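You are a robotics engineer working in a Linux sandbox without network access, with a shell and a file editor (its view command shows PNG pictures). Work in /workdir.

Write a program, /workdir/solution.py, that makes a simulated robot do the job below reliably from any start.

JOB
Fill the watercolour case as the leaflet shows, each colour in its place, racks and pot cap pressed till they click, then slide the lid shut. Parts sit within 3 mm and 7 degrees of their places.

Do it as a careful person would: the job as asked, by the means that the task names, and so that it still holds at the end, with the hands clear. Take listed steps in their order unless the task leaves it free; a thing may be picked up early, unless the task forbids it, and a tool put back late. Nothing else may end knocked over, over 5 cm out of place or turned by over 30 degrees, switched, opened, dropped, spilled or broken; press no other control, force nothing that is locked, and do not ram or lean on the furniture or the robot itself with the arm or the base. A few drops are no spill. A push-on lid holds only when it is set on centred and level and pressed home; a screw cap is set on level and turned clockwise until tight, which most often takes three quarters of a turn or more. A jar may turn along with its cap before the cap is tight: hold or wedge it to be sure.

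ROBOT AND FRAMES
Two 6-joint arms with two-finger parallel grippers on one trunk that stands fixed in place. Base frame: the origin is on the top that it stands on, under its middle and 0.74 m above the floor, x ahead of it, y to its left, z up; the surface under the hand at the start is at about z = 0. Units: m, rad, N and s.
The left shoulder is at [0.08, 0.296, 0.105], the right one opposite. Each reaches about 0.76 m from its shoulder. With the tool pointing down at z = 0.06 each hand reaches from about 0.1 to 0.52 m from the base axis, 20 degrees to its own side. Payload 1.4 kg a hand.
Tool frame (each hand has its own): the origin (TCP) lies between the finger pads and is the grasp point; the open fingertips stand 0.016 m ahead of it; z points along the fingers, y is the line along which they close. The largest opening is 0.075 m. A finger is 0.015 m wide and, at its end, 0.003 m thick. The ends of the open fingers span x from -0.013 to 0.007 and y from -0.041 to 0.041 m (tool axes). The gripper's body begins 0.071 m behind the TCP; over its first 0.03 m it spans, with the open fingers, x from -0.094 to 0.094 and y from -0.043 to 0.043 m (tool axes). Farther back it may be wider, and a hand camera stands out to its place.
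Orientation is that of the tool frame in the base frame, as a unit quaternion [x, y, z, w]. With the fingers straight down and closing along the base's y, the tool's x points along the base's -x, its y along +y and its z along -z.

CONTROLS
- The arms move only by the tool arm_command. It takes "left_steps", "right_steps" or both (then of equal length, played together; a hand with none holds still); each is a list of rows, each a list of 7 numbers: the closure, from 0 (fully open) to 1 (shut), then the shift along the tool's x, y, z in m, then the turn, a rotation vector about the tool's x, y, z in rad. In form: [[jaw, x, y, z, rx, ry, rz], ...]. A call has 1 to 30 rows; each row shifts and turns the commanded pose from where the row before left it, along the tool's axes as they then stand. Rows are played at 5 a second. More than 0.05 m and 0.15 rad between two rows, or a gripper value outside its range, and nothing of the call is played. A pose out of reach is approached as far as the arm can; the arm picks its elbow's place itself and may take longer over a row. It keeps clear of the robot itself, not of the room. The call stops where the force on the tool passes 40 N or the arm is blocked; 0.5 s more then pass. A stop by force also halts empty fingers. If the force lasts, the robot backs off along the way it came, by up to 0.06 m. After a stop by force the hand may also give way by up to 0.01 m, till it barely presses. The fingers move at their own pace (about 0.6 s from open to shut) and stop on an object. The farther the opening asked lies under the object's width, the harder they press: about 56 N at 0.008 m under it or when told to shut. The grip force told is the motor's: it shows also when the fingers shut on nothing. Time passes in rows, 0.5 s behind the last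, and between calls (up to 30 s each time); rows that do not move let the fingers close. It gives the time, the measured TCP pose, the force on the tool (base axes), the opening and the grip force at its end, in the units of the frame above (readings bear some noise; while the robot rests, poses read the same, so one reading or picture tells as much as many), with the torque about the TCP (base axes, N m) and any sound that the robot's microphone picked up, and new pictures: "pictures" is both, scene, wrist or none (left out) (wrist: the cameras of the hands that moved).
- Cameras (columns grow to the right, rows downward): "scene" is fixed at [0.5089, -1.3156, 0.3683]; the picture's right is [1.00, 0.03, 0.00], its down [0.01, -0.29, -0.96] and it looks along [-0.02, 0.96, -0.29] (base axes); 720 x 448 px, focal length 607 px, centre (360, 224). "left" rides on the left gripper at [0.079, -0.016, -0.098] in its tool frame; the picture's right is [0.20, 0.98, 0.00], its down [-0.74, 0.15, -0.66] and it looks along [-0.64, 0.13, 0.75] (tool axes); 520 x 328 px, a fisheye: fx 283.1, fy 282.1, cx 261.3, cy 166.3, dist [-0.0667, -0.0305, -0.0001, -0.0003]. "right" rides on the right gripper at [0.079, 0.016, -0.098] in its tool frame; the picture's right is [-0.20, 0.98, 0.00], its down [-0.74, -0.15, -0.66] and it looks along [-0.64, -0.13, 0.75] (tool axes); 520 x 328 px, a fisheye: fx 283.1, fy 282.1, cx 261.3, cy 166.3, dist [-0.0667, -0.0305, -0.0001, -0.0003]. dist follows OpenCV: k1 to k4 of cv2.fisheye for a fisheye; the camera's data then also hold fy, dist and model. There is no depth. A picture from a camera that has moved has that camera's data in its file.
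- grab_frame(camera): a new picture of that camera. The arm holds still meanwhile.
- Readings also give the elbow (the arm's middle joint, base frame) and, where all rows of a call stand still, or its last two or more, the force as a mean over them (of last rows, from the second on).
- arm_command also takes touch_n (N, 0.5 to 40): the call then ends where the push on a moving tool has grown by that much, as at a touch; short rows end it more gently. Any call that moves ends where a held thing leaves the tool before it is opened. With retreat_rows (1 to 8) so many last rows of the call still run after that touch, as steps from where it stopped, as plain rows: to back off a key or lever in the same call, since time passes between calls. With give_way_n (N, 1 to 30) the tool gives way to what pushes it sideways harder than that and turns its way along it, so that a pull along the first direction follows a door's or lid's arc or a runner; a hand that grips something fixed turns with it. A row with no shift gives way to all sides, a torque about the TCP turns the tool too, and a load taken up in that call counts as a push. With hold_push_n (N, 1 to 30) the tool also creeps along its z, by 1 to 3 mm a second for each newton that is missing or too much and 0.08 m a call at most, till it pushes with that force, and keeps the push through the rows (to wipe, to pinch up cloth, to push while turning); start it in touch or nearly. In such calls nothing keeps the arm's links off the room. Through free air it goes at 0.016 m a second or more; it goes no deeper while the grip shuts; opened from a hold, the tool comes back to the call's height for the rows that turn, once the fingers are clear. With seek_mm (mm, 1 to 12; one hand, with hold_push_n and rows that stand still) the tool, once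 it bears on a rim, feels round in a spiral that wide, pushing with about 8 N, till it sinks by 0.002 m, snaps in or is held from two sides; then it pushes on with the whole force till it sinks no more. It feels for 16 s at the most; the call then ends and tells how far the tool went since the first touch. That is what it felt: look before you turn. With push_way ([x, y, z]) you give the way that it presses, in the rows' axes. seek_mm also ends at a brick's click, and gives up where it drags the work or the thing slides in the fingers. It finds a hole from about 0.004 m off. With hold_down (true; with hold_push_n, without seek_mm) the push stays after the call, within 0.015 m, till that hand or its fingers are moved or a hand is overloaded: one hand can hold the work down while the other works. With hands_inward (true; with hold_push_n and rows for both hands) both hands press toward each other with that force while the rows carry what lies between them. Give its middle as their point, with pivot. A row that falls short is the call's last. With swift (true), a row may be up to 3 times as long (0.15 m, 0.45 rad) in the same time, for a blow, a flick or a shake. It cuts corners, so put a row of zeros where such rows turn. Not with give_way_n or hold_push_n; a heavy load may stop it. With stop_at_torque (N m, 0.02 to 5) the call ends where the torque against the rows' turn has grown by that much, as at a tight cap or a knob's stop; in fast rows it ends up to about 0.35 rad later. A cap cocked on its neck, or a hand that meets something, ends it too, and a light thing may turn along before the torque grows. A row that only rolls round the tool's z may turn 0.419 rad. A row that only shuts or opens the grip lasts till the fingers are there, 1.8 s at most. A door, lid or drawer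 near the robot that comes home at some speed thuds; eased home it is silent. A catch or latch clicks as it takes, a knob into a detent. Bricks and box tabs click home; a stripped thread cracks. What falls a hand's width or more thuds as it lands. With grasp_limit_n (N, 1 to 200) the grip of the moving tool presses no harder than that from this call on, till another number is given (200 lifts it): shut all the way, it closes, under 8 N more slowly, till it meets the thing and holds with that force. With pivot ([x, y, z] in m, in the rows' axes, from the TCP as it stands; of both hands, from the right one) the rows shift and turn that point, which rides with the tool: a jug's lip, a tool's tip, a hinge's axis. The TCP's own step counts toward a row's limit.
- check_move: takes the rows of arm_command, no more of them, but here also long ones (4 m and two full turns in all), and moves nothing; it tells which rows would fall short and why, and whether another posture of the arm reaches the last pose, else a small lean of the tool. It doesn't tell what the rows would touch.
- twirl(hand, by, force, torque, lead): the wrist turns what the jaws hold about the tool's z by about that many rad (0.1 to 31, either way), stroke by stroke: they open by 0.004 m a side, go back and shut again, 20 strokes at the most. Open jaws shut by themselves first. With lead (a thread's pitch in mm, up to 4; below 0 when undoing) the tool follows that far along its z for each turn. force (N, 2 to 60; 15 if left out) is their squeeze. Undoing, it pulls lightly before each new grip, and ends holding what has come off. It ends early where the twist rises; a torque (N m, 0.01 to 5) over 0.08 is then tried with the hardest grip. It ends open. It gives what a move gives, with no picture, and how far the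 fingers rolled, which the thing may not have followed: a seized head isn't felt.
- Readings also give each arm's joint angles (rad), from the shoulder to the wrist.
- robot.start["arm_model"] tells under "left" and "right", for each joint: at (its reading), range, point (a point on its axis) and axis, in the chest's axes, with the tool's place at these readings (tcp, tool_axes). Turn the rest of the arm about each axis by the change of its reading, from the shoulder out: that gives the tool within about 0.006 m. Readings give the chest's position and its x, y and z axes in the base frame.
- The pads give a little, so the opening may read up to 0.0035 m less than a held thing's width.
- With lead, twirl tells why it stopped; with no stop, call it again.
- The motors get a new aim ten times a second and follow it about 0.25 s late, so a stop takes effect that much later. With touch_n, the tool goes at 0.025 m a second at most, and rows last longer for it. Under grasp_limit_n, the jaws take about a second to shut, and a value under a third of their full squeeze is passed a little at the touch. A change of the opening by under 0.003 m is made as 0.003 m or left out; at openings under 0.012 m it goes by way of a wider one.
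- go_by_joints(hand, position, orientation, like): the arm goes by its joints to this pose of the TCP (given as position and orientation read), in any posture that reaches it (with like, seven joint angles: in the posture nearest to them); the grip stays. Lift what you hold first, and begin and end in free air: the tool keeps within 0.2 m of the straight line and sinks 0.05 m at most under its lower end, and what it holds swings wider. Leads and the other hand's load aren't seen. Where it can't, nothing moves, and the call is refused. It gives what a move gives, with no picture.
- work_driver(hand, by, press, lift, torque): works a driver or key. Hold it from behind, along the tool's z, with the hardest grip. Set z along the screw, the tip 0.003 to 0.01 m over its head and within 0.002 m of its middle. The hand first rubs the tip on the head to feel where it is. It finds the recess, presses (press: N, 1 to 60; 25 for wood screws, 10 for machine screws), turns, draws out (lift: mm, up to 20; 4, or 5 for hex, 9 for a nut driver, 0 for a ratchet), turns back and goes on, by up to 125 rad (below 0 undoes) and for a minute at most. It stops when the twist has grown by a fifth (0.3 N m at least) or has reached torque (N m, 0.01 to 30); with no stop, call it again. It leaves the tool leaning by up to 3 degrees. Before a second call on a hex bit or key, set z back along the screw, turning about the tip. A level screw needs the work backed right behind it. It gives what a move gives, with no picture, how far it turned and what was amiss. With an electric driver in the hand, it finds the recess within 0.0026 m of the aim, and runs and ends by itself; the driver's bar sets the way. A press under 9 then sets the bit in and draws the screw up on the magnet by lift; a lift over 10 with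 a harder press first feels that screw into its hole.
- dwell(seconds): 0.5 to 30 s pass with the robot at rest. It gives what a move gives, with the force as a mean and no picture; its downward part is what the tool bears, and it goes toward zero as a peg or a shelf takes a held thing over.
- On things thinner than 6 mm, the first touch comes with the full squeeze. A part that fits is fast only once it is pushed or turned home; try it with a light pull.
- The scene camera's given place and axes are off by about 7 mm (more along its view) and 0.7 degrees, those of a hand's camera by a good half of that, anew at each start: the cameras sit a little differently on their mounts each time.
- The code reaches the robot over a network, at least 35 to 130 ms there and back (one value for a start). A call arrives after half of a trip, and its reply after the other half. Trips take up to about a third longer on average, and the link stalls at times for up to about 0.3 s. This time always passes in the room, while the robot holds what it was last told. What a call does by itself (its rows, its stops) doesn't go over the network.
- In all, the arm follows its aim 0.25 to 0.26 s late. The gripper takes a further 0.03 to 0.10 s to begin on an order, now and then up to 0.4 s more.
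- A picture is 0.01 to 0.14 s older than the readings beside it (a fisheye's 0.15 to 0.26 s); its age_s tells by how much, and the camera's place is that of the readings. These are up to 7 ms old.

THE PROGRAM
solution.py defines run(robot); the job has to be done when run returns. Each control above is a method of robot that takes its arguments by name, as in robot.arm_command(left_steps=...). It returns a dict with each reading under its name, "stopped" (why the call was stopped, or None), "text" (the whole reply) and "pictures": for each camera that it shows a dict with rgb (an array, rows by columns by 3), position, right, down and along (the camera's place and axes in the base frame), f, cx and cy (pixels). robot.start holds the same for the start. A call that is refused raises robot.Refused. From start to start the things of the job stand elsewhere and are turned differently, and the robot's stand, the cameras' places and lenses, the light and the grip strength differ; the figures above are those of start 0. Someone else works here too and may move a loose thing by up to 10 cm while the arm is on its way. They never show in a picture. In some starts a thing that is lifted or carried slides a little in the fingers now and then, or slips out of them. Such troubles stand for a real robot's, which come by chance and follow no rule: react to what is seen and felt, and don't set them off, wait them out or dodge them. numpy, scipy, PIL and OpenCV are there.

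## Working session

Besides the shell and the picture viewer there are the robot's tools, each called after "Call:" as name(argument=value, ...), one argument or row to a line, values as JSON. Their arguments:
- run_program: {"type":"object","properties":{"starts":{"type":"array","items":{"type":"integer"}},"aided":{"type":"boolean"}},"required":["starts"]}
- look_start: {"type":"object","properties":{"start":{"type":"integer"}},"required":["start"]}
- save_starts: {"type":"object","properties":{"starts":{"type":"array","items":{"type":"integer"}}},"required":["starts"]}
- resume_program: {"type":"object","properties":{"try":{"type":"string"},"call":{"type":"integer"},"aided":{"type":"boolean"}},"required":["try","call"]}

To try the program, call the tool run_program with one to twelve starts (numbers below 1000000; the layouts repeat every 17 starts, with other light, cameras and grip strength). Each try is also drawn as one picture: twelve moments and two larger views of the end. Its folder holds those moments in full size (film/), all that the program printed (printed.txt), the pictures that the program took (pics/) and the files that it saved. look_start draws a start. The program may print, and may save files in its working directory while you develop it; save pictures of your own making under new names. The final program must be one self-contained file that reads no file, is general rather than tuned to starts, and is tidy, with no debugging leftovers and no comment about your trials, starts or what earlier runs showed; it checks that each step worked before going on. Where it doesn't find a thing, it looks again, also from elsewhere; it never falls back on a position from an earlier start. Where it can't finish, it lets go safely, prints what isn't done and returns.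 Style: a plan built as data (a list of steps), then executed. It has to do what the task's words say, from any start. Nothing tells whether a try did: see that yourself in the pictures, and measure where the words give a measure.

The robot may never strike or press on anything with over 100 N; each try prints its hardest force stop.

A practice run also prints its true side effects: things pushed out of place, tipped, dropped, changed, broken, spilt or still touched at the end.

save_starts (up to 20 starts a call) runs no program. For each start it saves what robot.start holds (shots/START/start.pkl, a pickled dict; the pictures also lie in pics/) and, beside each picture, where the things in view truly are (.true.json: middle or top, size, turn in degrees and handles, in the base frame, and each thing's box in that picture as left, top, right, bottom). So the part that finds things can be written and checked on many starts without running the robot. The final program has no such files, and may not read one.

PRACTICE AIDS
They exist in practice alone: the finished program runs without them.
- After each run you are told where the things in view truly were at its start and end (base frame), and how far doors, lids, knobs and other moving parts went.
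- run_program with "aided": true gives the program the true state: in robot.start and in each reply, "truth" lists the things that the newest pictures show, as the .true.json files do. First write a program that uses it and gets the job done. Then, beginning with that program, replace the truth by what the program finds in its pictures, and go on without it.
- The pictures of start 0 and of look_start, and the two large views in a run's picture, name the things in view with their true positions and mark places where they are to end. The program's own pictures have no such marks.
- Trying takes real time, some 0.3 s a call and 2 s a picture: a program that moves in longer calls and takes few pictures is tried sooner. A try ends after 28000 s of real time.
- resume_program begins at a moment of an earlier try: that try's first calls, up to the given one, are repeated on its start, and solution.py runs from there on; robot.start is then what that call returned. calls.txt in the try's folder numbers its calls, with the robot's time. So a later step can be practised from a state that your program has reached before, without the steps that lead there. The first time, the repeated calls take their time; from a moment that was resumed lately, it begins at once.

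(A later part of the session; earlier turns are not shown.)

```bash
cd /workdir && cat src/k_handler.py
```

```text
# ---------------------------------------------------------------- handling things on the bench

GRIP_FORCES = {"pan": 56, "rack": 56, "well": 20, "pot": 20, "cap": 20, "brush": 25, "lid": 56, "case": 56, "board": 56}
HELD_DOUBT = np.diag([0.001, 0.0007, 0.0005, 0.01, 0.015, 0.01]) ** 2
SLIP_DOUBT = np.diag([0.0025, 0.001, 0.004, 0.02, 0.15, 0.02]) ** 2
NO_FORCE = np.zeros(3)


def close_fit(view, kind, wire, T, doubt, reaches, **options):
    """A fit in one close picture."""
    noise = depth_noise(view, kind, T)
    found = fit(view, wire, T, doubt + noise, reaches, paint_at(view, kind, T), **options)
    found.T = nudge(T, doubt @ np.linalg.solve(doubt + noise, between(T, found.T)))
    return found


class Handler:
    """Finds, takes, puts down and drags things, with one arm at a time while the other is parked."""

    def __init__(self, robot):
        self.robot, self.arms = robot, [Arm(robot, "left"), Arm(robot, "right")]
        self.room, self.busy = None, self.arms[0]
        self.hands = []     # the arms that are near enough to the bench to be of use
        self.home = None    # where the board with the lid stood

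    def use(self, arm):
        if self.busy is not arm:
            self.room.travel(self.busy, self.room.parked(self.busy))
            self.busy = arm

    def go(self, arm, tool):
        """Travel to a pose of the tool and take a picture there."""
        self.use(arm)
        self.room.travel(arm, arm.reach(tool[None])[0], still=2)
        return self.room.look(arm)

    def draw_back(self, arm):
        arm.glide(hover(arm.tool, 0.015), hover(arm.tool), still=2)
        return self.room.look(arm)

    def look_round(self, arm, point, views):
        """A picture of a point from another side than the views have it from; None if the arm has no such pose."""
        room = self.room
        tools = pose(point) @ rot_z(heading(point - arm.root)) @ SLANTS @ shift(z=-0.085)
        rays = unit(apply(tools, arm.mount[:3, 3]) - point)
        apart = np.min([np.full(len(rays), 0.5)] + [norm(rays - unit(view.eye - point)) for view in views], 0)
        q = inverse(arm.root, tools)
        able = (arm.slack(q) > 0.05) & (rays[:, 2] > 0.6)
        able[able] = room.clearance(arm, q[able], arm.gap) > 0.012
        worths = apart + 0.8 * rays[:, 2] - 0.06 * np.abs(q - arm.q).max(1)
        return self.go(arm, tools[able][worths[able].argmax()]) if able.any() else None

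    def aligned(self, views):
        """Views of the case, shifted so that they agree on its place."""
        views = [copy(view) for view in views]
        for view, case in zip(views, [self.spot_case(view, 0.014) for view in views]):
            view.T = self.room.case.T @ inv(case) @ view.T
        return views

    def viewer(self, point):
        """The arm that is best placed to look at a point."""
        return min(self.hands, key=lambda arm: abs(norm(point - arm.root) - 0.3) - 0.15 * (arm is self.busy))

    def look_closely(self, points):
        """Views of each of some points from two sides."""
        views = []
        for point in points:
            arm, own = self.viewer(point), []
            for _ in range(2):
                own += filter(None, [self.look_round(arm, point, own)])
            views += own
        return views

    def survey(self):
        """Find the bench with the scene camera, then all that is on it with the hands' cameras."""
        view = View(self.robot.grab_frame(camera="scene")["pictures"]["scene"])
        view.balance(grey_gain(view.rgb, ~view.blocked))
        view.blocked |= view.cover_balls(np.vstack([arm.balls() for arm in self.arms] + [MAST_BALLS]))
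        for arm in self.arms:
            arm.sync()
        bench = find_bench(view)
        if bench is None:
            for arm in self.arms:
                arm.follow([moved(arm, arm.q, 0.06 * UP)])
            raise Trouble("the leaflet and the boards were not found")
        room = self.room = Room(self.arms, bench)
        points = bench_points(room)

        def away(arm):
            return norm(arm.root[:2] - apply(bench, (-0.25, 0, 0))[:2])

        main, second = sorted(self.arms, key=away)
        self.busy, hands = second, [main, second][:1 + (away(second) < 0.6)]
        self.use(main)
        views = scan(room, main, points, 5, (0, FULL_GAP, 0.03))
        if second in hands:
            self.use(second)
            own, others = (norm(points[:, :2] - arm.root[:2]) for arm in (second, main))
            views += scan(room, second, points[own < np.clip(others + 0.15, 0.35, away(second) + 0.05)], 14, (0, FULL_GAP, 0.03))
        calibrate(room, views)
        find_parts(room, views, points)
        self.hands, self.home = hands, room.boards[1].T

    def search(self, middle=None):
        """Look anew at all that lies round a point, or on the whole table, and closely at what isn't clear."""
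        room, views, case_views = self.room, [], []

        def within(points, radius):
            return norm(points[..., :2] - (points if middle is None else middle)[..., :2]) < radius

        points = bench_points(room, whole=True)
        points = points[within(points, 0.24)]
        reaches = np.array([norm(points[:, :2] - arm.root[:2]) - 0.12 * (arm is self.busy) for arm in self.hands])
        for arm in sorted(self.hands, key=lambda arm: arm is not self.busy):
            own = points[reaches.argmin(0) == self.hands.index(arm)]
            if len(own) > 8:
                self.use(arm)
                views += scan(room, arm, own, 3)
        if within(room.case.middle, 0.17):
            room.put_case(relocate(room, room.case, views))
        for board in room.boards:
            if board.drags and within(board.middle, 0.17):
                board.T = relocate(room, board, views)
        if within(room.case.middle, 0.22):
            case_views = self.aligned(self.look_closely(apply(room.case.T, MM * np.array([[-60, 0, 25], [55, 0, 25]]))))
        held = [arm.held for arm in self.arms]
        known = [part for part in room.parts if part.seat is not None or part in held or not within(part.middle, 0.17)]
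        room.parts = list(known)
        find_parts(room, views, points, case_views, 0.35)
        note("search", len(views), "views; found", [(p.colour or p.kind.name, round(p.score, 2)) for p in room.parts[len(known):]], len(room.parts))
        unclear = [part for part in room.parts[len(known):] if part.score < 0.65]
        if unclear:
            views += self.look_closely([part.middle for part in unclear if not room.case.covers(part)])
            room.parts = known
            find_parts(room, views, points, case_views)
            note("  again", [(p.colour or p.kind.name, round(p.score, 2)) for p in room.parts if p.seat is None], len(room.parts))

    def recover(self, everywhere):
        """After a trouble: get the hand clear, look anew round it or everywhere, and put down what it holds."""
        room, arm = self.room, self.busy
        if not self.hands:
            return
        if not arm.synced:
            arm.sync()
        part, middle = arm.held, arm.tool[:3, 3]
        room.mishaps.append(arm.tool)
        if part is not None and (part.seat is not None or arm.empty):
            arm.held = None
            room.parts = [other for other in room.parts if other is not part or part.seat is not None]
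        if arm.held is None and arm.gap > arm.opening + 0.002:
            arm.grip(min(arm.gap + 0.01, FULL_GAP))
        way = room.way_out(arm, arm.q, np.clip(0.09 - middle[2], 0.01, 0.06))
        arm.follow([moved(arm, arm.q, share * way) for share in np.linspace(0.2, 1, 5)], 0.012)
        self.search(None if everywhere else middle)
        for arm in self.hands:
            if arm.held is not None:
                self.put_away(arm)

    def spot(self, part, view, reach=0.01, height=0.0015):
        """Fit a thing that should lie at rest in a picture; height is the doubt in that."""
        kind, room = part.kind, self.room
        if part is room.case:
            return self.spot_case(view)
        view = view.without([apply(other.T, other.kind.corners) for other in room.parts
                             if other is not part and other.seat is not None and other.kind is PAN_KIND])
        size = kind.half.max()
        T = sweep(view, kind.wire, part.T, reach, 0 if kind.round and part.T[2, 2] > 0.9 else reach / 3 / size / DEG, size)
        guesses = [T]
        for grow in (0.003, -0.003) * (reach > 0.005 and part.seat is None):
            rest = room.settled(kind, levelled(T), grow)
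            if all(norm(between(guess, rest)[3:]) > 0.08 for guess in guesses):
                guesses.append(rest)
        fits = [close_fit(view, kind, kind.wire, guess, np.diag([0.003, 0.003, height, lean, lean, 0.05]) ** 2, (6, 4, 2.5),
                          hidden=None if kind is LID_KIND else room.behind_walls)
                for guess in guesses for lean in [0.004 + 0.1 * norm(between(guess, levelled(guess))[3:])]]
        found = max(fits, key=lambda found: found.score + 0.03 * (found is fits[0]))
        note("spot", kind.name, part.colour, ["%.2f" % f.score for f in fits], between(part.T, found.T), "tilt %.0f" % (tilt_of(found.T) / DEG))
        if found.score < (0.4 if reach > 0.005 else 0.22):
            room.phantoms.append((kind, part.middle))
            raise Trouble(f"the {kind.name} is not where it was")
        if found.score > 0.35:
            part.T = found.T
        if kind is PAN_KIND and reach > 0.005 and part.T[2, 2] > 0.7 and (tone := top_tone(view, kind, part.T)) is not None:
            part.paints.append(tone)
            room.name_paints()
            likeliest = min(PAINTS, key=lambda name: unlike(tone, PAINTS[name]))
            note("  colour", part.colour, likeliest, "%.1f" % unlike(tone, PAINTS[likeliest]), tone)
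            if part.colour != likeliest and (part.colour is None or unlike(tone, PAINTS[part.colour]) > 15):
                room.phantoms.append((kind, part.middle))
                raise Trouble(f"the pan is not {part.colour}")
        return part.T

    def spot_held(self, arm, view):
        """Fit the held part in a picture; it counts as having slipped only if that fits clearly better."""
        kind, T, turn = arm.held.kind, view.tool @ arm.hold, both_parts(view.tool)
        wire = kind.wire if T[2, 3] > MM * CASE_HEIGHT else kind.upper_wire
        fits = [close_fit(view, kind, wire, T, turn @ doubt @ turn.T, reaches, hidden=self.room.behind_walls,
                          blocked=view.off_lens if kind is PAN_KIND else None)
                for doubt, reaches in ((HELD_DOUBT, (5, 3, 2)), (SLIP_DOUBT, (6, 4, 3, 2)), (SLIP_DOUBT, (20, 12, 8, 5, 3, 2)))]
        found = max(fits, key=lambda found: found.score + 0.06 * (found is fits[0]))
        note("held", ["%.2f" % f.score for f in fits], found.count, between(arm.hold, inv(view.tool) @ found.T), "gap %.1f" % (arm.gap / MM))
        if arm.empty:
            raise Trouble(f"the {kind.name} slipped out of the fingers")
        if found.score > 0.3:
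            arm.hold = inv(view.tool) @ found.T
        arm.held.T = view.tool @ arm.hold

    def spot_case(self, view, reach=0.01):
        """The case's pose as a picture has it, if that is within reach of the last one."""
        room = self.room
        racks = [part for part in room.parts if part.kind is RACK_KIND and part.seat is not None]
        view = view.without([apply(part.T, part.kind.corners) for part in room.parts
                             if part not in racks and (part.kind is not LID_KIND or part.seat is not None)])

        def wire(eye, up):
            tops = np.vstack([RACK_TOP[:0]] + [RACK_TOP + np.r_[rack.seat[:3, 3], 0, 0, 0, 0] for rack in racks])
            return np.vstack([case_wire(eye), tops[~behind(tops[:, :3], eye, CASE_WALLS)]])

        fits = [fit(view, wire, T, (0.003, 0.003, 0.003, 0.01, 0.01, 0.02), (6, 4, 2.5))
                for T in (room.case.T, sweep(view, wire, room.case.T, reach, 300 * reach, 0.1))]
        found = fits[fits[1].score > fits[0].score + 0.03]
        note("case %.2f n %d" % (found.score, found.count), between(room.case.T, found.T))
        if found.score < 0.45:
            raise Trouble("the case is not where it was")
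        room.put_case(found.T)
        return found.T

    def feel(self, arm, part, grasp):
        """Touch the ground on both sides of a small part, which tells its height better than pictures; False if it can't."""
        room, tips = self.room, np.vstack([TIP + (0, side * (grasp.opening / 2 + 0.001), 0) for side in (1, -1)])
        if part.kind in LARGE_KINDS:
            return False

        def heights(tool):
            return np.array([(apply(tool, tips)[:, 2] - room.support(apply(tool, tips), grow)).min() for grow in (0.003, -0.003)])

        wanted, rest = part.T @ grasp.T, room.settled(part.kind, levelled(part.T))
        error = part.middle[2] - apply(rest, part.kind.middle)[2]
        if abs(error) > 0.012 or heights(wanted)[1] - error > 0.016:
            return False
        floor = shift(z=error - heights(wanted)[1]) @ wanted
        arm.glide(hover(wanted, 0.012), shift(z=0.006) @ floor, still=2)
        step = np.clip(14 * arm.give(UP), 0.003, 0.014)
        for depth in np.arange(step - 0.006, step + 0.0075, step):
            before = apply(arm.tool, PAD)[2]
            arm.glide(shift(z=-depth) @ floor, still=2)
            if before - apply(arm.tool, PAD)[2] < 0.7 * step:
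                break
        felt = min(heights(arm.tool), key=lambda height: abs(height - error))
        note("feel: seen %.1f felt" % (error / MM), heights(arm.tool) / MM, arm.force, "step %.0f depth %.0f" % (step / MM, depth / MM))
        if abs(felt - error) > 0.007:
            return False
        ray = unit(part.middle - apply(hover(wanted), arm.mount[:3, 3]))
        part.T = pose((felt - error) * ray / ray[2]) @ part.T
        return True

    def approach(self, part, move):
        """Bring the open hand over a thing and look at it; False if the move then turns out not to suit."""
        arm, room, colour = move.arm, self.room, part.colour
        equal = inv(part.T) @ move.start
        part.T, arm.opening = move.start, move.grasp.opening
        if part.seat is not None:
            part.seat = part.seat @ equal
        view = self.go(arm, hover(part.T @ move.grasp.T))
        if part.kind is not BOARD_KIND:
            self.spot(part, view, height=0.004)
        if part.kind in LARGE_KINDS:
            return norm(between(move.start, part.T)[3:]) < 0.22
        rim = apply(room.case.T, CASE_RIM + MM * CASE_HEIGHT * UP)
        if norm(rim - part.middle).min() < 0.1 and view.sees(view.project(rim)).mean() > 0.3:
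            self.spot_case(view)
        seen = shift(z=apply(move.start, part.kind.middle)[2] - part.middle[2]) @ part.T
        gap = room.clearance(arm, arm.reach((seen @ move.grasp.T)[None]), arm.opening, None, room.boxes([part]))[0]
        if gap > -0.0015 and part.colour == colour and norm(between(move.start, seen)[3:]) < 0.22:
            return True
        note("replan gap %.1f" % (gap / MM), between(move.start, seen))
        part.T = seen
        return False

    def descend(self, part, move):
        """Lower the open fingers to a thing that they have approached, and look at it from there."""
        arm, grasp = move.arm, move.grasp
        felt = self.feel(arm, part, grasp)
        if not felt:
            arm.glide(hover(part.T @ grasp.T, 0.015), part.T @ grasp.T, still=2)
        if part.kind not in (CASE_KIND, BOARD_KIND, BRUSH_KIND):
            self.spot(part, self.room.look(arm), 0.004, 0.0004 if felt else 0.0015)

    def seize(self, part, move):
        """Shut the fingers across a thing; gives its pose in the tool frame."""
        arm, grasp, kind = move.arm, move.grasp, part.kind
        self.descend(part, move)
        wanted, allowed = part.T @ grasp.T, np.array([0.002, 0.003, 0.001]) * (3 if kind in LARGE_KINDS else 1.5 if kind.round else 1)
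        for attempt in range(5):
            note("miss", arm.miss(wanted) / MM)
            if np.any(np.abs(arm.miss(wanted)) > allowed):
                arm.glide(*[hover(wanted, 0.01)] * (attempt > 0), wanted, pace=0.008, still=2)
            if arm.settle(wanted, allowed * (1 + attempt / 3)):
                break
        else:
            raise Trouble(f"the hand did not get to the {kind.name}")
        arm.grip(0, grasp_limit_n=GRIP_FORCES[kind.name])
        miss = arm.miss(wanted)
        note("gap %.1f" % (arm.gap / MM), arm.reply[arm.name + "_grip_force"], miss / MM)
        if not -0.005 < arm.gap - grasp.width < 0.003:
            self.room.phantoms.append((kind, part.middle))
            raise Trouble(f"the {kind.name} was not gripped")
        return pose(-miss * (1, 0, 1)) @ inv(grasp.shut)

    def pinch(self, part, move):
        """Hook a cup by its near rim, tip it till its wall lies along the fingers and shut them; gives its pose in the tool frame."""
        arm, grasp, kind = move.arm, move.grasp, part.kind
        tall, tilt, end = 2 * kind.half[2], tilt_of(grasp.T @ DOWN), yaw_of(grasp.shut @ DOWN)
        self.descend(part, move)

        def tool(back, height):
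            return part.T @ astride(kind, back, height, tilt, arm.opening, end)

        def creep(goal, way):
            """Slide the lower fingertip over the ground till it is so far back from where the wall was; gives how far it is."""
            for back in goal + way * np.arange(0, 0.01, 0.0015):
                arm.glide(tool(back, -0.003), pace=0.003, forces=(-1.2 * UP,), still=2)
                back = -arm.miss(tool(0, 0)) @ (tool(0, 0)[:3, :3].T @ part.T[:3, 1])
                note("creep %.1f %.1f" % (goal / MM, back / MM), arm.miss(tool(0, 0)) @ (tool(0, 0)[:3, :3].T @ part.T[:3, :3]) / MM, "gap %.1f" % (arm.gap / MM), truth(kind.name))
                if way * (goal - back) < 0.001:
                    break
            return back

        arm.glide(tool(0.005, 0.007), pace=0.006, still=2)
        arm.settle(tool(0.005, 0.007), (0.0012, 0.003, 0.003))
        arm.glide(tool(0.005, -0.002), pace=0.004, forces=(NO_FORCE, -UP))
        creep(0, -1)
        arm.opening = (tall - 0.003) * np.sin(tilt) + 0.0025
        start = creep(-0.003, -1)
        creep(start + 0.3 * tall, 1)
        arm.opening -= 0.0035
        creep(start + 0.56 * tall, 1)
        arm.grip(0, grasp_limit_n=GRIP_FORCES[kind.name])
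        note("pinch gap %.1f" % (arm.gap / MM), truth(kind.name))
        return inv(grasp.shut)

    def take(self, part, move):
        arm = move.arm
        arm.hold, arm.held, arm.grasp = (self.pinch if move.grasp.by_rim else self.seize)(part, move), part, move.grasp
        arm.glide(hover(arm.tool), pace=0.02, still=2)
        if arm.empty:
            raise Trouble(f"the {part.kind.name} did not come along")

    def let_go(self, arm, opening):
        arm.push(NO_FORCE, still=1)
        arm.held.T, arm.held = arm.tool @ arm.hold, None
        arm.grip(opening)

    def put(self, part, move):
        arm = move.arm
        self.spot_held(arm, self.go(arm, hover(move.end @ inv(arm.hold))))
        wanted = move.end @ inv(arm.hold)
        arm.glide(hover(wanted, 0.012), shift(z=0.002) @ wanted, still=0)
        arm.glide(shift(z=-0.003) @ wanted, pace=0.003, forces=(NO_FORCE, -1.5 * UP))
        note("put", between(wanted, arm.tool))
        self.let_go(arm, move.grasp.opening)
        part.T = self.room.settled(part.kind, levelled(part.T))
        self.spot(part, self.draw_back(arm), 0.014)

    def put_away(self, arm):
        """Stand what an arm holds on a free place."""
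        move = first_move(self.room, [arm], arm.held, None)
        if move is None:
            raise Trouble(f"there is no place to put the {arm.held.kind.name}")
        note("== put away", "tilt %.0f" % (tilt_of(move.end @ inv(arm.hold) @ DOWN) / DEG), "lean %.0f" % (tilt_of(move.end) / DEG))
        self.put(arm.held, move)

    def slide(self, part, path, pull):
        """Take hold of the case, its lid or a board and slide it as far along a path as an arm can, against a friction of pull N."""
        move, path = farthest_move(self.room, self.hands, part, path)
        note("== slide", part.kind.name, move.arm.name, len(path))
        self.approach(part, move)
        arm, hold = move.arm, self.seize(part, move)
        tools = (path @ inv(path[0]) @ arm.tool @ hold if part.kind is LID_KIND else path) @ inv(hold)
        arm.glide(*tools[1:], forces=pull * unit(np.diff(apply(tools, PAD), axis=0) * (1, 1, 0)))
        note("slid", between(tools[-1], arm.tool), arm.force)
        arm.push(NO_FORCE, still=1)
        arm.grip(move.grasp.opening)
        return arm.tool @ hold

    def drag(self, drag):
        """Press the shut fingers on a thing and draw it along."""
        arm, part, room = drag.arm, drag.part, self.room
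        tip, before = fingertip(drag.tool), part.T
        spot = apply(inv(before) @ drag.tool, tip)
        note("== drag", part.colour or part.kind.name, "gain %.1f" % drag.gain, spot / MM, drag.way / MM, "tilt %.0f" % (tilt_of(drag.tool @ DOWN) / DEG))
        arm.opening, part.drags = 0, part.drags + 1
        self.spot(part, self.go(arm, hover(drag.tool)), height=0.004)
        touch = pose(apply(part.T, spot) - apply(before, spot)) @ drag.tool
        press = -(3 + 0.6 * part.kind.weight) * UP
        pull = press + 0.5 * (part.kind.weight - press[2]) * unit(drag.way)
        arm.glide(hover(touch, 0.012), shift(z=0.002) @ touch, pace=0.008, still=0)
        arm.glide(shift(z=-0.002) @ touch, pace=0.002, forces=(NO_FORCE, press), point=tip)
        start = apply(arm.tool, tip)
        note("touch", between(touch, arm.tool), arm.force)
        arm.glide(pose(drag.way - 0.002 * UP) @ touch, pace=0.008, forces=(pull,), point=tip)
        way = (apply(arm.tool, tip) - start) * (1, 1, 0)
        note("drawn", way / MM, between(pose(drag.way) @ touch, arm.tool), arm.force)
        arm.push(NO_FORCE, still=1)
        part.T = room.settled(part.kind, levelled(dragged(part, start, way)))
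        self.spot(part, self.draw_back(arm), 0.018, 0.004)

    def make_room(self, for_board):
        """Drag the case by a wall to where the lid can be slid in, if need be out of the board's way; gives the arms that can do that."""
        room = self.room
        toward = unit(min(((arm.root - self.home[:3, 3]) * (1, 1, 0) for arm in self.hands), key=norm))
        swept = [(pose(way * toward) @ self.home, *BOARD_KIND.boxes[0]) for way in (0, 0.1)]

        def cost_of(places):
            in_the_way = ramp(room.plan_gap(places, CASE_RIM, swept), 0.01, -0.03)
            return np.min([entry_costs(arm, places) for arm in self.hands], 0) + 8 * in_the_way * for_board

        def fitters(place, spare=0):
            arm = min(self.hands, key=lambda arm: entry_costs(arm, place))
            return [arm] if lid_fits(room, arm, place, spare) else []

        for _ in range(6):
            path = case_path(room, cost_of, fitters)
            if path is None:
                return fitters(room.case.T)
            room.put_case(self.slide(room.case, path, 5.5))
            self.spot_case(self.draw_back(self.busy))
        raise Trouble("the case would not go where it is wanted")

    def move_board(self, board, path):
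        """Slide the lid's board by a brush rest, and look where it and the lid have got to."""
        board.drags += 1
        before, board.T = board.T, level(self.slide(board, path, 3.5))
        for part in self.room.parts:
            if part.seat is None and Part(BOARD_KIND, before).covers(part):
                part.T = board.T @ inv(before) @ part.T
            elif part.seat is None and Part(BOARD_KIND, before).covers(part, 0.025):
                part.T = self.room.settled(part.kind, levelled(part.T))
        self.draw_back(self.busy)
        self.search(board.middle)
        note("BOARD", between(self.home, board.T))

    def bring_nearer(self, part):
        """Drag a part, or the board under the lid or in front of a cup, to where it is easier to take; False if that can't be done."""
        room, board, cup = self.room, self.room.boards[1], part.kind in (WELL_KIND, POT_KIND)

        def cost_of(poses):
            return remoteness(room, self.hands, part.kind, poses)

        if (cup or part.kind is LID_KIND) and board.drags < 3 and board.covers(part, 0.04 * cup) and cost_of(part.T) > 2:
            if cup:
                self.make_room(True)
            path = board_path(room, board, lambda poses: cost_of(poses @ inv(board.T) @ part.T))
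            if path is not None:
                self.move_board(board, path)
                return True
        if part.drags > 4 or cup or part.kind is BRUSH_KIND or room.case.covers(part):
            return False
        drag = best_drag(room, self.hands, part, lambda poses: cost_of(poses) + 0.8 * uneven(room, part.kind, poses) * (part.kind is not LID_KIND))
        if drag is not None:
            self.drag(drag)
        return drag is not None
```

```bash
cd /workdir && cat src/j_grasps.py src/j_slides.py
```

```text
# ---------------------------------------------------------------- choosing grasps

HOVER, SPARE, CUP_WALL = 0.055, 0.014, 0.002
AWKWARD = 3.0       # a part that costs more to take is drawn nearer first
TIP = MM * np.array([[-6, 0, 16], [7, 0, 16]])      # the corners of a fingertip, in the tool frame


@dataclass(eq=False)
class Grasp:
    T: np.ndarray       # the tool in the part's frame as it takes hold
    shut: np.ndarray    # the same once the fingers have shut and lined the part up
    opening: float
    width: float
    cost: float         # of taking the part so
    fitting: float      # the cost of leading it into its seat so
    by_rim: bool = False


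def across(centre, lever, width, swings, turn=np.eye(4), most=30, skews=(0,), cost=0.0, floor=-np.inf):
    """Grasps that close along the y axis of turn, swung about it from straight down and skewed; in mm and degrees."""
    poses = turn @ rot_y(np.multiply(swings, DEG)) @ DOWN
    poses[:, :3, 3] = MM * (centre - poses[:, :3, 2] * lever)
    grasps = []
    for T, swing in zip(poses @ pose(-PAD), swings):
        T[2, 3] += max(0, MM * floor - apply(T, TIP)[:, 2].min())
        for skew in skews if abs(swing) < 55 else (0,):
            askew = pose(MM * np.array(centre)) @ rot_z(skew * DEG) @ pose(-MM * np.array(centre))
            grasps.append(Grasp(askew @ T, T, MM * (width + 0.2 * abs(skew)) + SPARE, MM * width,
                                cost + abs(skew) / 20, (swing / 15) ** 2 if abs(swing) <= most else np.inf))
    return grasps


def astride(kind, back, height, tilt, gap, end):
    """The tool in a cup's frame, tilted from straight down, with one fingertip so far back from its wall and the other a gap away."""
    return shift(0, -kind.half[0] - back, height) @ rot_x(tilt) @ shift(0, gap / 2, 0.016) @ rot_z(end) @ DOWN @ shift(-PAD[0])


def by_the_rim(kind):
    """Slanting grasps of a cup's near wall, for one that is too far away to be taken across."""
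    tall = 2 * kind.half[2]
    return [Grasp(astride(kind, 0.005, 0.008, tilt, opening, end), astride(kind, 0, tall - 0.006, 0, CUP_WALL, end), opening, CUP_WALL,
                  AWKWARD, np.inf, True)
            for tilt, end in zip(*combinations(np.arange(36, 80, 4) * DEG, HALF_TURN)) for opening in [tall / np.sin(tilt) + 0.004]]


ROUND_ABOUT, FROM_ABOVE, ASKEW = np.arange(-180, 180, 7.5), np.arange(-52.5, 53, 7.5), (0, -12, 12)
GRASPS = {
    "pan": across((0, 0, 7), (5, 9, 4), 30, ROUND_ABOUT, skews=ASKEW) + across((0, 0, 7), (5, 9, 2), 20, ROUND_ABOUT, rot_z(np.pi / 2), -1),
    "rack": across((0, 0, 5), (0, 0, 2.5), 37, FROM_ABOVE, skews=ASKEW, floor=1.5),
    "well": across((0, 0, 8.5), (0, 0, 5), 32, ROUND_ABOUT) + by_the_rim(WELL_KIND),
    "pot": across((0, 0, 12), (0, 0, 6), 38, ROUND_ABOUT) + by_the_rim(POT_KIND),
    "cap": across((0, 0, 4.5), (0, 0, 1), 43, FROM_ABOVE, floor=1.2),
    "brush": [grasp for end in HALF_TURN for x in (0, -25, 25, -70)
              for grasp in across((x, 0, 0), (0, 0, 0), 9, FROM_ABOVE, rot_z(end), 30 if abs(x) < 30 else -1, cost=abs(x) / 50, floor=-3.7)],
    "lid": across((0, 0, 12), (0, 0, 1), 14, FROM_ABOVE, most=23, skews=ASKEW, floor=6),
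    "case": [grasp for end in HALF_TURN
             for centre, width, yaw in [((x, y, 37), 10, 0) for x in (-90, -45, 0, 45, 90) for y in (70, -70)] + [((-124, 0, 37), 8, np.pi / 2)]
             for grasp in across(centre, (0, 0, 0), width, (0, -15, 15, -30, 30), rot_z(yaw + end), cost=abs(centre[0]) / 100)],
    "board": [grasp for end in HALF_TURN for y in (55, -48)
              for grasp in across((-48, y, 11), (0, 0, 0), 18, FROM_ABOVE, rot_z(np.pi / 2 + end), floor=7.5)],
}


def hover(T, height=HOVER):
    """The pose that a tool pose is approached from."""
    return pose(height * unit(UP - T[..., :3, 2])) @ T


def tool_costs(room, arm, tools, opening, boxes, leeway=0.02):
    """How awkward it is to bring the tool to each pose from its hover; infinite where that can't be done."""
    q = inverse(arm.root, np.array([tools, hover(tools, 0.012), hover(tools)]))
    slack, tilt = arm.slack(q).min(0), tilt_of(tools @ DOWN)
    costs, able = np.full(slack.shape, np.inf), (slack > leeway) & (tilt < 65 * DEG)
    if able.any():
        q = q[:, able]
        gaps = room.clearance(arm, q, opening, None, boxes, planning=True)
        gaps[0] += 0.002
        costs[able] = (np.where(gaps.min(0) > 0.002, ramp(gaps.min(0), 0.006, 0.002) + 2 * ramp(gaps[1:].min(0), 0.006, 0.002), np.inf)
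                       + 3 * ramp(arm.self_gap(q[0], opening), 0.014, 0.003) + 1.5 * ramp((q - arm.bend(q))[0, :, 2], 0.65, 0.35)
                       + 0.03 * np.abs(q[0, :, 4:]) @ (3, 1))
    for T in room.mishaps:
        costs += 1.5 * ramp(norm(tools[..., :3, 3] - T[:3, 3]), 0.12, 0.07) * ramp(norm(norm(tools[..., :3, :3] - T[:3, :3])), 0.6, 0.15)
    return costs + (tilt / (45 * DEG)) ** 2 + 0.6 * ramp(slack, 0.25, 0.02)


def grasp_costs(room, arm, grasps, poses, boxes, taking, seating):
    """How awkward each grasp of a part is at each of its poses."""
    openings = np.array([grasp.opening - 0.004 * seating for grasp in grasps])
    tools = poses @ np.array([grasp.T if taking else grasp.shut for grasp in grasps])[:, None]
    costs = np.zeros(tools.shape[:2]) + np.array([[grasp.cost if taking else 0] for grasp in grasps])
    for opening in np.unique(openings):
        costs[openings == opening] += tool_costs(room, arm, tools[openings == opening], opening, boxes, 0.14 if seating else 0.02)
    return costs


def uneven(room, kind, poses):
    """Whether a part at each pose would lie on or by the edge of a board."""
    rim = kind.rim[::4]
    return np.ptp(room.ground(apply(poses, rim + 0.008 * unit(rim * (1, 1, 0)))), axis=-1) > 0


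def free_places(room, part, arms):
    """A few level poses on even ground, clear of other things, that the arms reach with ease."""
    kind, points = part.kind, bench_points(room)
    points[:, 2] = room.ground(points)
    boxes = [(T, np.subtract(low, high[2] / 2), np.add(high, high[2] / 2)) for T, low, high in room.boxes([part]) if high[2] > BOARD_HEIGHT]
    reaches = np.array([norm(points[:, :2] - arm.root[:2]) for arm in arms])
    places = []
    for arm, reach in zip(arms, reaches):
        for yaw in [0] if kind.round else np.arange(0, (2 if kind is BRUSH_KIND else 1) * np.pi, np.pi / 4):
            poses = pose(points) @ rot_z(heading(points - arm.root) + yaw)
            gaps = room.plan_gap(poses, kind.rim, boxes)
            costs = np.where(gaps > 0.008, 3 * ramp(gaps, 0.04, 0.005), np.inf) + 3 * uneven(room, kind, poses)
            for off in (reach - 0.3, reach - 0.41, reach - 0.52, np.abs(reaches - 0.33).max(0)):
                best = (costs + 8 * np.abs(off) + norm(points - part.middle)).argmin()
                places += [poses[best]] * bool(np.isfinite(costs[best]))
                costs = costs + ramp(norm(points - points[best]), 0.1, 0.03)
    return places


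@dataclass
class Move:
    arm: Arm
    grasp: Grasp
    start: np.ndarray       # of the part's equal poses at either end, those that the grasp goes with
    end: np.ndarray
    cost: float = 0.0       # of taking the part
    last: bool = False      # whether it ends in the seat


def leaning(kind, T, place, degrees):
    """A part at rest at T, and the same tipped onto its edges by so much, about the axes of a level place."""
    middle = apply(T, kind.middle)
    poses = pose(middle) @ rot(degrees * DEG * np.vstack([0 * UP, place[:3, :2].T, -place[:3, :2].T])) @ pose(-middle) @ T
    lows = apply(poses, kind.rim)[..., 2].min(-1)
    return pose(np.outer(lows[0] - lows, UP)) @ poses


def first_move(room, arms, part, seat, fitters=()):
    """The first of the easiest moves, with regrasps where needed, by which one of the fitters seats a part.

    Without a seat the part is to stand upright anywhere. None if there are no such moves.
    """
    kind, holder = part.kind, next((arm for arm in arms if arm.held is part), None)
    grasps = GRASPS[kind.name] + ([replace(holder.grasp, shut=inv(holder.hold), cost=np.inf, fitting=np.inf)] if holder else [])
    toppled = len(kind.rests) > 1 and bool(holder or part.T[2, 2] < 0.7)

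    def options(poses, taking, skip=(), seating=False):
        """By arm and grasp, the least cost at some poses, of which the first is preferred, and the equal pose that has it."""
        poses = (np.reshape(poses, (-1, 1, 4, 4)) @ kind.symmetry).reshape(-1, 4, 4)
        costs = np.array([grasp_costs(room, arm, grasps, poses, room.boxes([part, *skip]), taking, seating) for arm in arms])
        costs[..., len(kind.symmetry):] += 1
        if seating:
            tools = poses @ np.array([grasp.shut for grasp in grasps])[:, None]
            eyes = np.array([apply(tools, arm.mount[:3, 3]) for arm in arms]).reshape(-1, 3)
            costs += 0.7 * room.behind_walls(eyes, apply(poses[0], 2 * kind.middle)).reshape(costs.shape)
        return [costs.min(-1), poses[costs.argmin(-1)]]

    def stop(place, rest, lean):
        """The options for setting the part down on a place and for taking it again."""
        T = room.settled(kind, place @ rest)
        return options(leaning(kind, T, place, lean) if toppled else T, False), options(T, True)

    def price(a, b):
        return 1.5 + (a[0] + b[0]).min()

    here, goals = options(part.T, True), []
    if holder:
        here[0] = np.where([[arm is holder and grasp is grasps[-1] for grasp in grasps] for arm in arms], 0, np.inf)
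    if seat is not None:
        beneath = [other for other in room.parts if other.seat is not None and other.kind in (RACK_KIND, POT_KIND)
                   and norm((other.T - seat)[:2, 3]) < other.kind.half.max()]
        goals = [options(seat, False, beneath, True)]
        goals[0][0] = 2 * goals[0][0] + [[grasp.fitting if arm in fitters else np.inf for grasp in grasps] for arm in arms]
    ways = [(price(here, goal), goal) for goal in goals]
    if np.isfinite(here[0]).any() and min([cost for cost, _ in ways], default=np.inf) > 3.5:
        places = free_places(room, part, arms)
        stops = [stop(place, kind.rests[0], 28) for place in places]
        onward = [(min((price(up, goal) for goal in goals), default=0), down) for down, up in stops]
        ways += [(price(here, down) + cost, down) for cost, down in onward]
        if not any(np.isfinite(cost) for cost, _ in ways):
            stops += [stop(place @ rot_z(end), rest, 20) for place in places for end in HALF_TURN for rest in kind.rests[1:3] * toppled]
            ways += [(price(here, down) + min(price(up, stand) + cost for cost, stand in onward), down) for down, up in stops]
    cost, there = min(ways, key=lambda way: way[0], default=(np.inf, None))
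    if not np.isfinite(cost):
        return None
    best = np.unravel_index((here[0] + there[0]).argmin(), here[0].shape)
    return Move(arms[best[0]], grasps[best[1]], here[1][best], there[1][best], here[0][best], any(there is goal for goal in goals))


def farthest_move(room, arms, part, path):
    """The move that slides a thing farthest along a path of poses, and the poses that it takes it through."""
    grasps, options = [grasp for grasp in GRASPS[part.kind.name] if np.array_equal(grasp.T, grasp.shut)], []
    for arm in arms:
        for poses in path @ part.kind.symmetry[:, None]:
            tools = poses[:, None] @ np.array([grasp.T for grasp in grasps])
            costs = tool_costs(room, arm, tools[0], grasps[0].opening, room.boxes([part]))
            able = np.isfinite(tool_costs(room, arm, tools, grasps[0].opening, []))
            for grasp, cost, count, T in zip(grasps, costs, np.cumprod(able, 0).sum(0), tools[0]):
                options.append((cost + grasp.cost + 3 * norm(T[:3, 3] - arm.root) - count, arm, grasp, poses[:count]))
    cost, arm, grasp, poses = min(options, key=lambda option: option[0])
    if not np.isfinite(cost) or len(poses) < 2:
        raise Trouble(f"the {part.kind.name} is out of reach")
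    return Move(arm, grasp, poses[0], poses[-1]), poses


# ---------------------------------------------------------------- dragging with a fingertip

SLANTS = np.array([rot_y(-pitch) @ rot_x(side) @ DOWN @ rot_z(roll) for pitch, side, roll in zip(*combinations(
    np.array([-60, -45, -30, -15, 0, 15, 30, 40, 50, 56, 62]) * DEG, np.array([0, -20, 20]) * DEG,
    np.array([0, -45, 45, -90, 90, -110, 110]) * DEG))])


def fingertip(tools):
    """The point of the shut fingers that touches first, in the tool frame."""
    corners = np.vstack([TIP + (0, side, 0) for side in (0.002, -0.002)])
    weights = np.exp(-(tools[..., 2, :3] @ corners.T) / 0.002)
    return weights @ corners / weights.sum(-1, keepdims=True)


@dataclass
class Drag:
    arm: Arm
    part: Part
    tool: np.ndarray        # as the fingertip touches
    way: np.ndarray
    gain: float


def dragged(part, points, ways):
    """Where a thing gets to when points of it are drawn along ways: it trails behind them."""
    levers = (points - part.middle)[..., :2]
    askew = wrap(heading(ways) - heading(levers))
    rate = ramp(norm(levers), 0.008, 0.02) * norm(levers) / (norm(levers) ** 2 + (0.6 * norm(part.kind.half[:2])) ** 2)
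    turn = askew - 2 * np.arctan(np.tan(askew / 2) * np.exp(-rate * norm(ways)))
    return pose(points + ways) @ rot_z(turn) @ pose(-points) @ part.T


def remoteness(room, arms, kind, poses):
    """About how hard a part is to take at each pose: too far, askew out there or by the robot's foot."""
    middles, costs = apply(poses, kind.middle), []
    for arm in arms:
        out = (middles - arm.root)[..., :2]
        askew = np.sin(yaw_of(poses) - heading(out)) * (not kind.round)
        costs.append((np.maximum(norm(out) - 0.4, 0) / 0.15) ** 2 + 3 * ramp(norm(out), 0.5, 0.68) * askew ** 2)
    near = [box_distance((middles - arm.root)[..., :2], -FOOT[:2], FOOT[:2]) for arm in room.arms] + [norm(middles[..., :2]) - 0.06]
    return np.min(costs, 0) + 3 * ramp(np.min(near, 0), 0.1, 0)


def gains_at(room, part, poses, cost_of, boxes):
    """What is gained by drawing a thing to each of some poses, which lie in rows along the ways that lead to them."""
    gaps = room.plan_gap(np.concatenate([[part.T], poses.reshape(-1, 4, 4)]), part.kind.rim[:len(part.kind.rim) // 2:2], boxes)
    free = np.cumprod(gaps[1:].reshape(poses.shape[:-2]) > min(gaps[0] - 0.001, 0.004), -1) > 0
    room_gained = np.minimum(gaps[1:], 0.025).reshape(free.shape) - min(gaps[0], 0.025)
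    return np.where(free, cost_of(part.T) - cost_of(poses) + 12 * room_gained, -np.inf)


def fan(count):
    """Level ways in all directions, in so many steps each."""
    return apply(rot_z(np.arange(24) * np.pi / 12), np.outer(np.arange(1, count + 1), (0.012, 0, 0)))


def board_path(room, board, cost_of):
    """The straight, free way for a board that lowers the cost of its pose most; None if there is little to gain."""
    ways, boxes = fan(13), [(thing.T, *thing.kind.boxes[0]) for thing in (room.case, *room.boards) if thing is not board]
    gains = gains_at(room, board, pose(ways) @ board.T, cost_of, boxes) - 12 * norm(ways)
    best = np.unravel_index(gains.argmax(), gains.shape)
    return slide(board.T, pose(ways[best]) @ board.T) if gains[best] > 0.5 else None


def best_drag(room, arms, part, cost_of):
    """The drag of a part that lowers the cost of its pose most; None if there is none."""
    kind, underside = part.kind, apply(part.T, part.kind.corners)[:, 2].min()
    in_the_way = [(T, low, high) for T, low, high in room.boxes([part]) if T[2, 3] + MM * high[2] > underside + 0.002
                  and box_distance(apply(inv(T) @ part.T, kind.surface)[:, :2], MM * np.array(low[:2]), MM * np.array(high[:2])).min() > 0]
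    spots = np.c_[(*combinations(*(around(max(half - 0.015, 0), 0.04) for half in kind.half[:2]), kind.middle[2] + kind.half[2]),)]
    points, ways = apply(part.T, spots), fan(8)
    gains = gains_at(room, part, dragged(part, points[:, None, None], ways), cost_of, in_the_way)
    gains -= 2 * norm(ways) + 3 * norm(spots[:, None, None, :2])
    boxes = room.boxes([part]) + [(part.T, *box) for box in kind.boxes[1:]]

    @cache
    def touches(arm, spot):
        tools = rot_z(heading(points[spot] - arm.root)) @ SLANTS
        tools = pose(points[spot]) @ tools @ pose(-fingertip(tools))
        costs = tool_costs(room, arm, shift(z=0.003) @ tools, 0, boxes)
        return tools[np.isfinite(costs)], costs[np.isfinite(costs)]

    best = None
    for index in zip(*np.unravel_index(np.argsort(-gains, None), gains.shape)):
        if gains[index] < max(0.3, best.gain + 0.2 if best else 0):
            break
        for arm in arms:
            tools, costs = touches(arm, index[0])
            if len(tools):
                ends = pose(ways[index[1:]] * np.array([[0.5], [1]]) + 0.003 * UP)[:, None] @ tools
                costs = 0.1 * (costs + tool_costs(room, arm, ends, 0, boxes).max(0))
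                if gains[index] - costs.min() > (best.gain if best else 0):
                    best = Drag(arm, part, tools[costs.argmin()], ways[index[1:]], gains[index] - costs.min())
    return best


# ---------------------------------------------------------------- making room for the lid

CASE_RIM = loop(rectangle(CASE_LENGTH, CASE_WIDTH, 0), ANY, 12)[:, :3]
LID_SHUT = shift(MM * (LID[0] - INNER_LENGTH), 0, MM * GROOVE[0])
LID_CORNER = MM * np.array([-LID[0], LID[1], 0])


def lid_at(x, y=LID[1], z=0.0, yaw=0.0, roll=0.0, pitch=0.0):
    """The lid in the case's frame, by the leading corner on the warm side: mm, from the grooves' floor, and degrees."""
    return shift(MM * x, MM * y, MM * (GROOVE[0] + z)) @ rot_z(yaw * DEG) @ rot_y(pitch * DEG) @ rot_x(-roll * DEG) @ pose(-LID_CORNER)


def entry_costs(arm, poses):
    """How awkward it is to slide the lid in with the case at each pose; best is straight away from the arm's base."""
    out = (apply(poses, lid_at(CASE_LENGTH)[:3, 3]) - arm.root)[..., :2]
    askew = np.abs(wrap(heading(-out) - yaw_of(poses)))
    return np.interp(askew / DEG, (10, 35, 60, 90, 180), (0, 1.5, 4, 6, 7)) + ((norm(out) - 0.27) / 0.12) ** 2


def lid_fits(room, arm, case, spare):
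    """Whether an arm can take the lid half way into the case at a pose with one grasp, and home with another."""
    grasps = [grasp for grasp in GRASPS["lid"] if not grasp.cost]
    lids = case @ np.array([lid_at(x) for x in (CASE_LENGTH + 15, 0, -INNER_LENGTH - 10)])
    if room.plan_gap(lids[:1], CASE_RIM, [])[0] < 0.008 + 0.015 * spare:
        return False
    tools = (lids[:, None] @ LID_KIND.symmetry)[:, :, None] @ np.array([grasp.T for grasp in grasps])
    costs = tool_costs(room, arm, tools, 0.03, [])
    return np.min(costs[0] + costs[1] + [grasp.fitting for grasp in grasps]) < 4 - spare and costs[2].min() < 2.4 - 0.6 * spare


def slide(*poses):
    """Level poses in small steps through some others."""
    path = [poses[0]]
    for a, b in zip(poses, poses[1:]):
        step = between(a, b)
        path += [nudge(a, share * step) for share in np.linspace(0, 1, 2 + int(norm(step[:3]) / 0.012 + abs(step[5]) / 0.09))[1:]]


def case_path(room, cost_of, suits):
    """A free way for the case to the suitable place that costs least, the way included; None if there is no better one."""
    boxes = [(thing.T, *thing.kind.boxes[0]) for thing in room.boards + room.parts if thing.seat is None and not room.case.covers(thing)]
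    start = inv(room.bench) @ room.case.T
    x, y, yaws = start[0, 3] + around(0.39, 0.015), start[1, 3] + around(0.6, 0.015), yaw_of(start) + np.arange(48) * 7.5 * DEG
    places = room.bench @ flat(*combinations(x, y, yaws))
    grid = np.arange(len(places)).reshape(len(x), len(y), len(yaws))
    first, gaps = grid[len(x) // 2, len(y) // 2, 0], room.plan_gap(places, CASE_RIM, boxes)
    away = norm(apply(places, CASE_RIM[:1])[:, 0] - apply(places[first], CASE_RIM[0])) + norm((places - places[first])[:, :3, 3])
    free = gaps > np.minimum(gaps[first] - 0.002 + 0.05 * away, 0.005)
    pairs = [(grid[:-1], grid[1:]), (grid[:, :-1], grid[:, 1:]), (grid, np.roll(grid, 1, 2))]
    a, b = np.hstack([np.reshape(pair, (2, -1)) for pair in pairs])
    a, b = a[free[a] & free[b]], b[free[a] & free[b]]
    lengths = 0.045 * (1 + 2 * ramp(np.minimum(gaps[a], gaps[b]), 0.025, 0))
    efforts, before = dijkstra(csr_matrix((lengths, (a, b)), (grid.size,) * 2), False, first, True)
    goals = np.flatnonzero(np.isfinite(efforts) & ((gaps > 0.012) | (efforts == 0)))
    costs = cost_of(places[goals]) + efforts[goals] + 1.5 * (goals != first)
    goal = next((goal for spare in (1, 0) for goal in goals[np.argsort(costs)] if suits(places[goal], spare * (goal != first))), None)
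    if goal is None or goal == first:
        return None
    note("case goal", "%.1f" % cost_of(places[[goal]])[0], between(room.bench, places[goal]))
    nodes, corners = [goal], [0]
    while nodes[-1] != first:
        nodes.append(before[nodes[-1]])
    for k in range(2, len(nodes)):
        short_cut = slide(places[nodes[corners[-1]]], places[nodes[k]])
        if room.plan_gap(short_cut, CASE_RIM, boxes).min() < min(gaps[nodes[corners[-1]:k + 1]].min(), 0.02) - 0.001:
            corners.append(k - 1)
    return slide(*places[[first] + [nodes[k] for k in corners[::-1]]])
```

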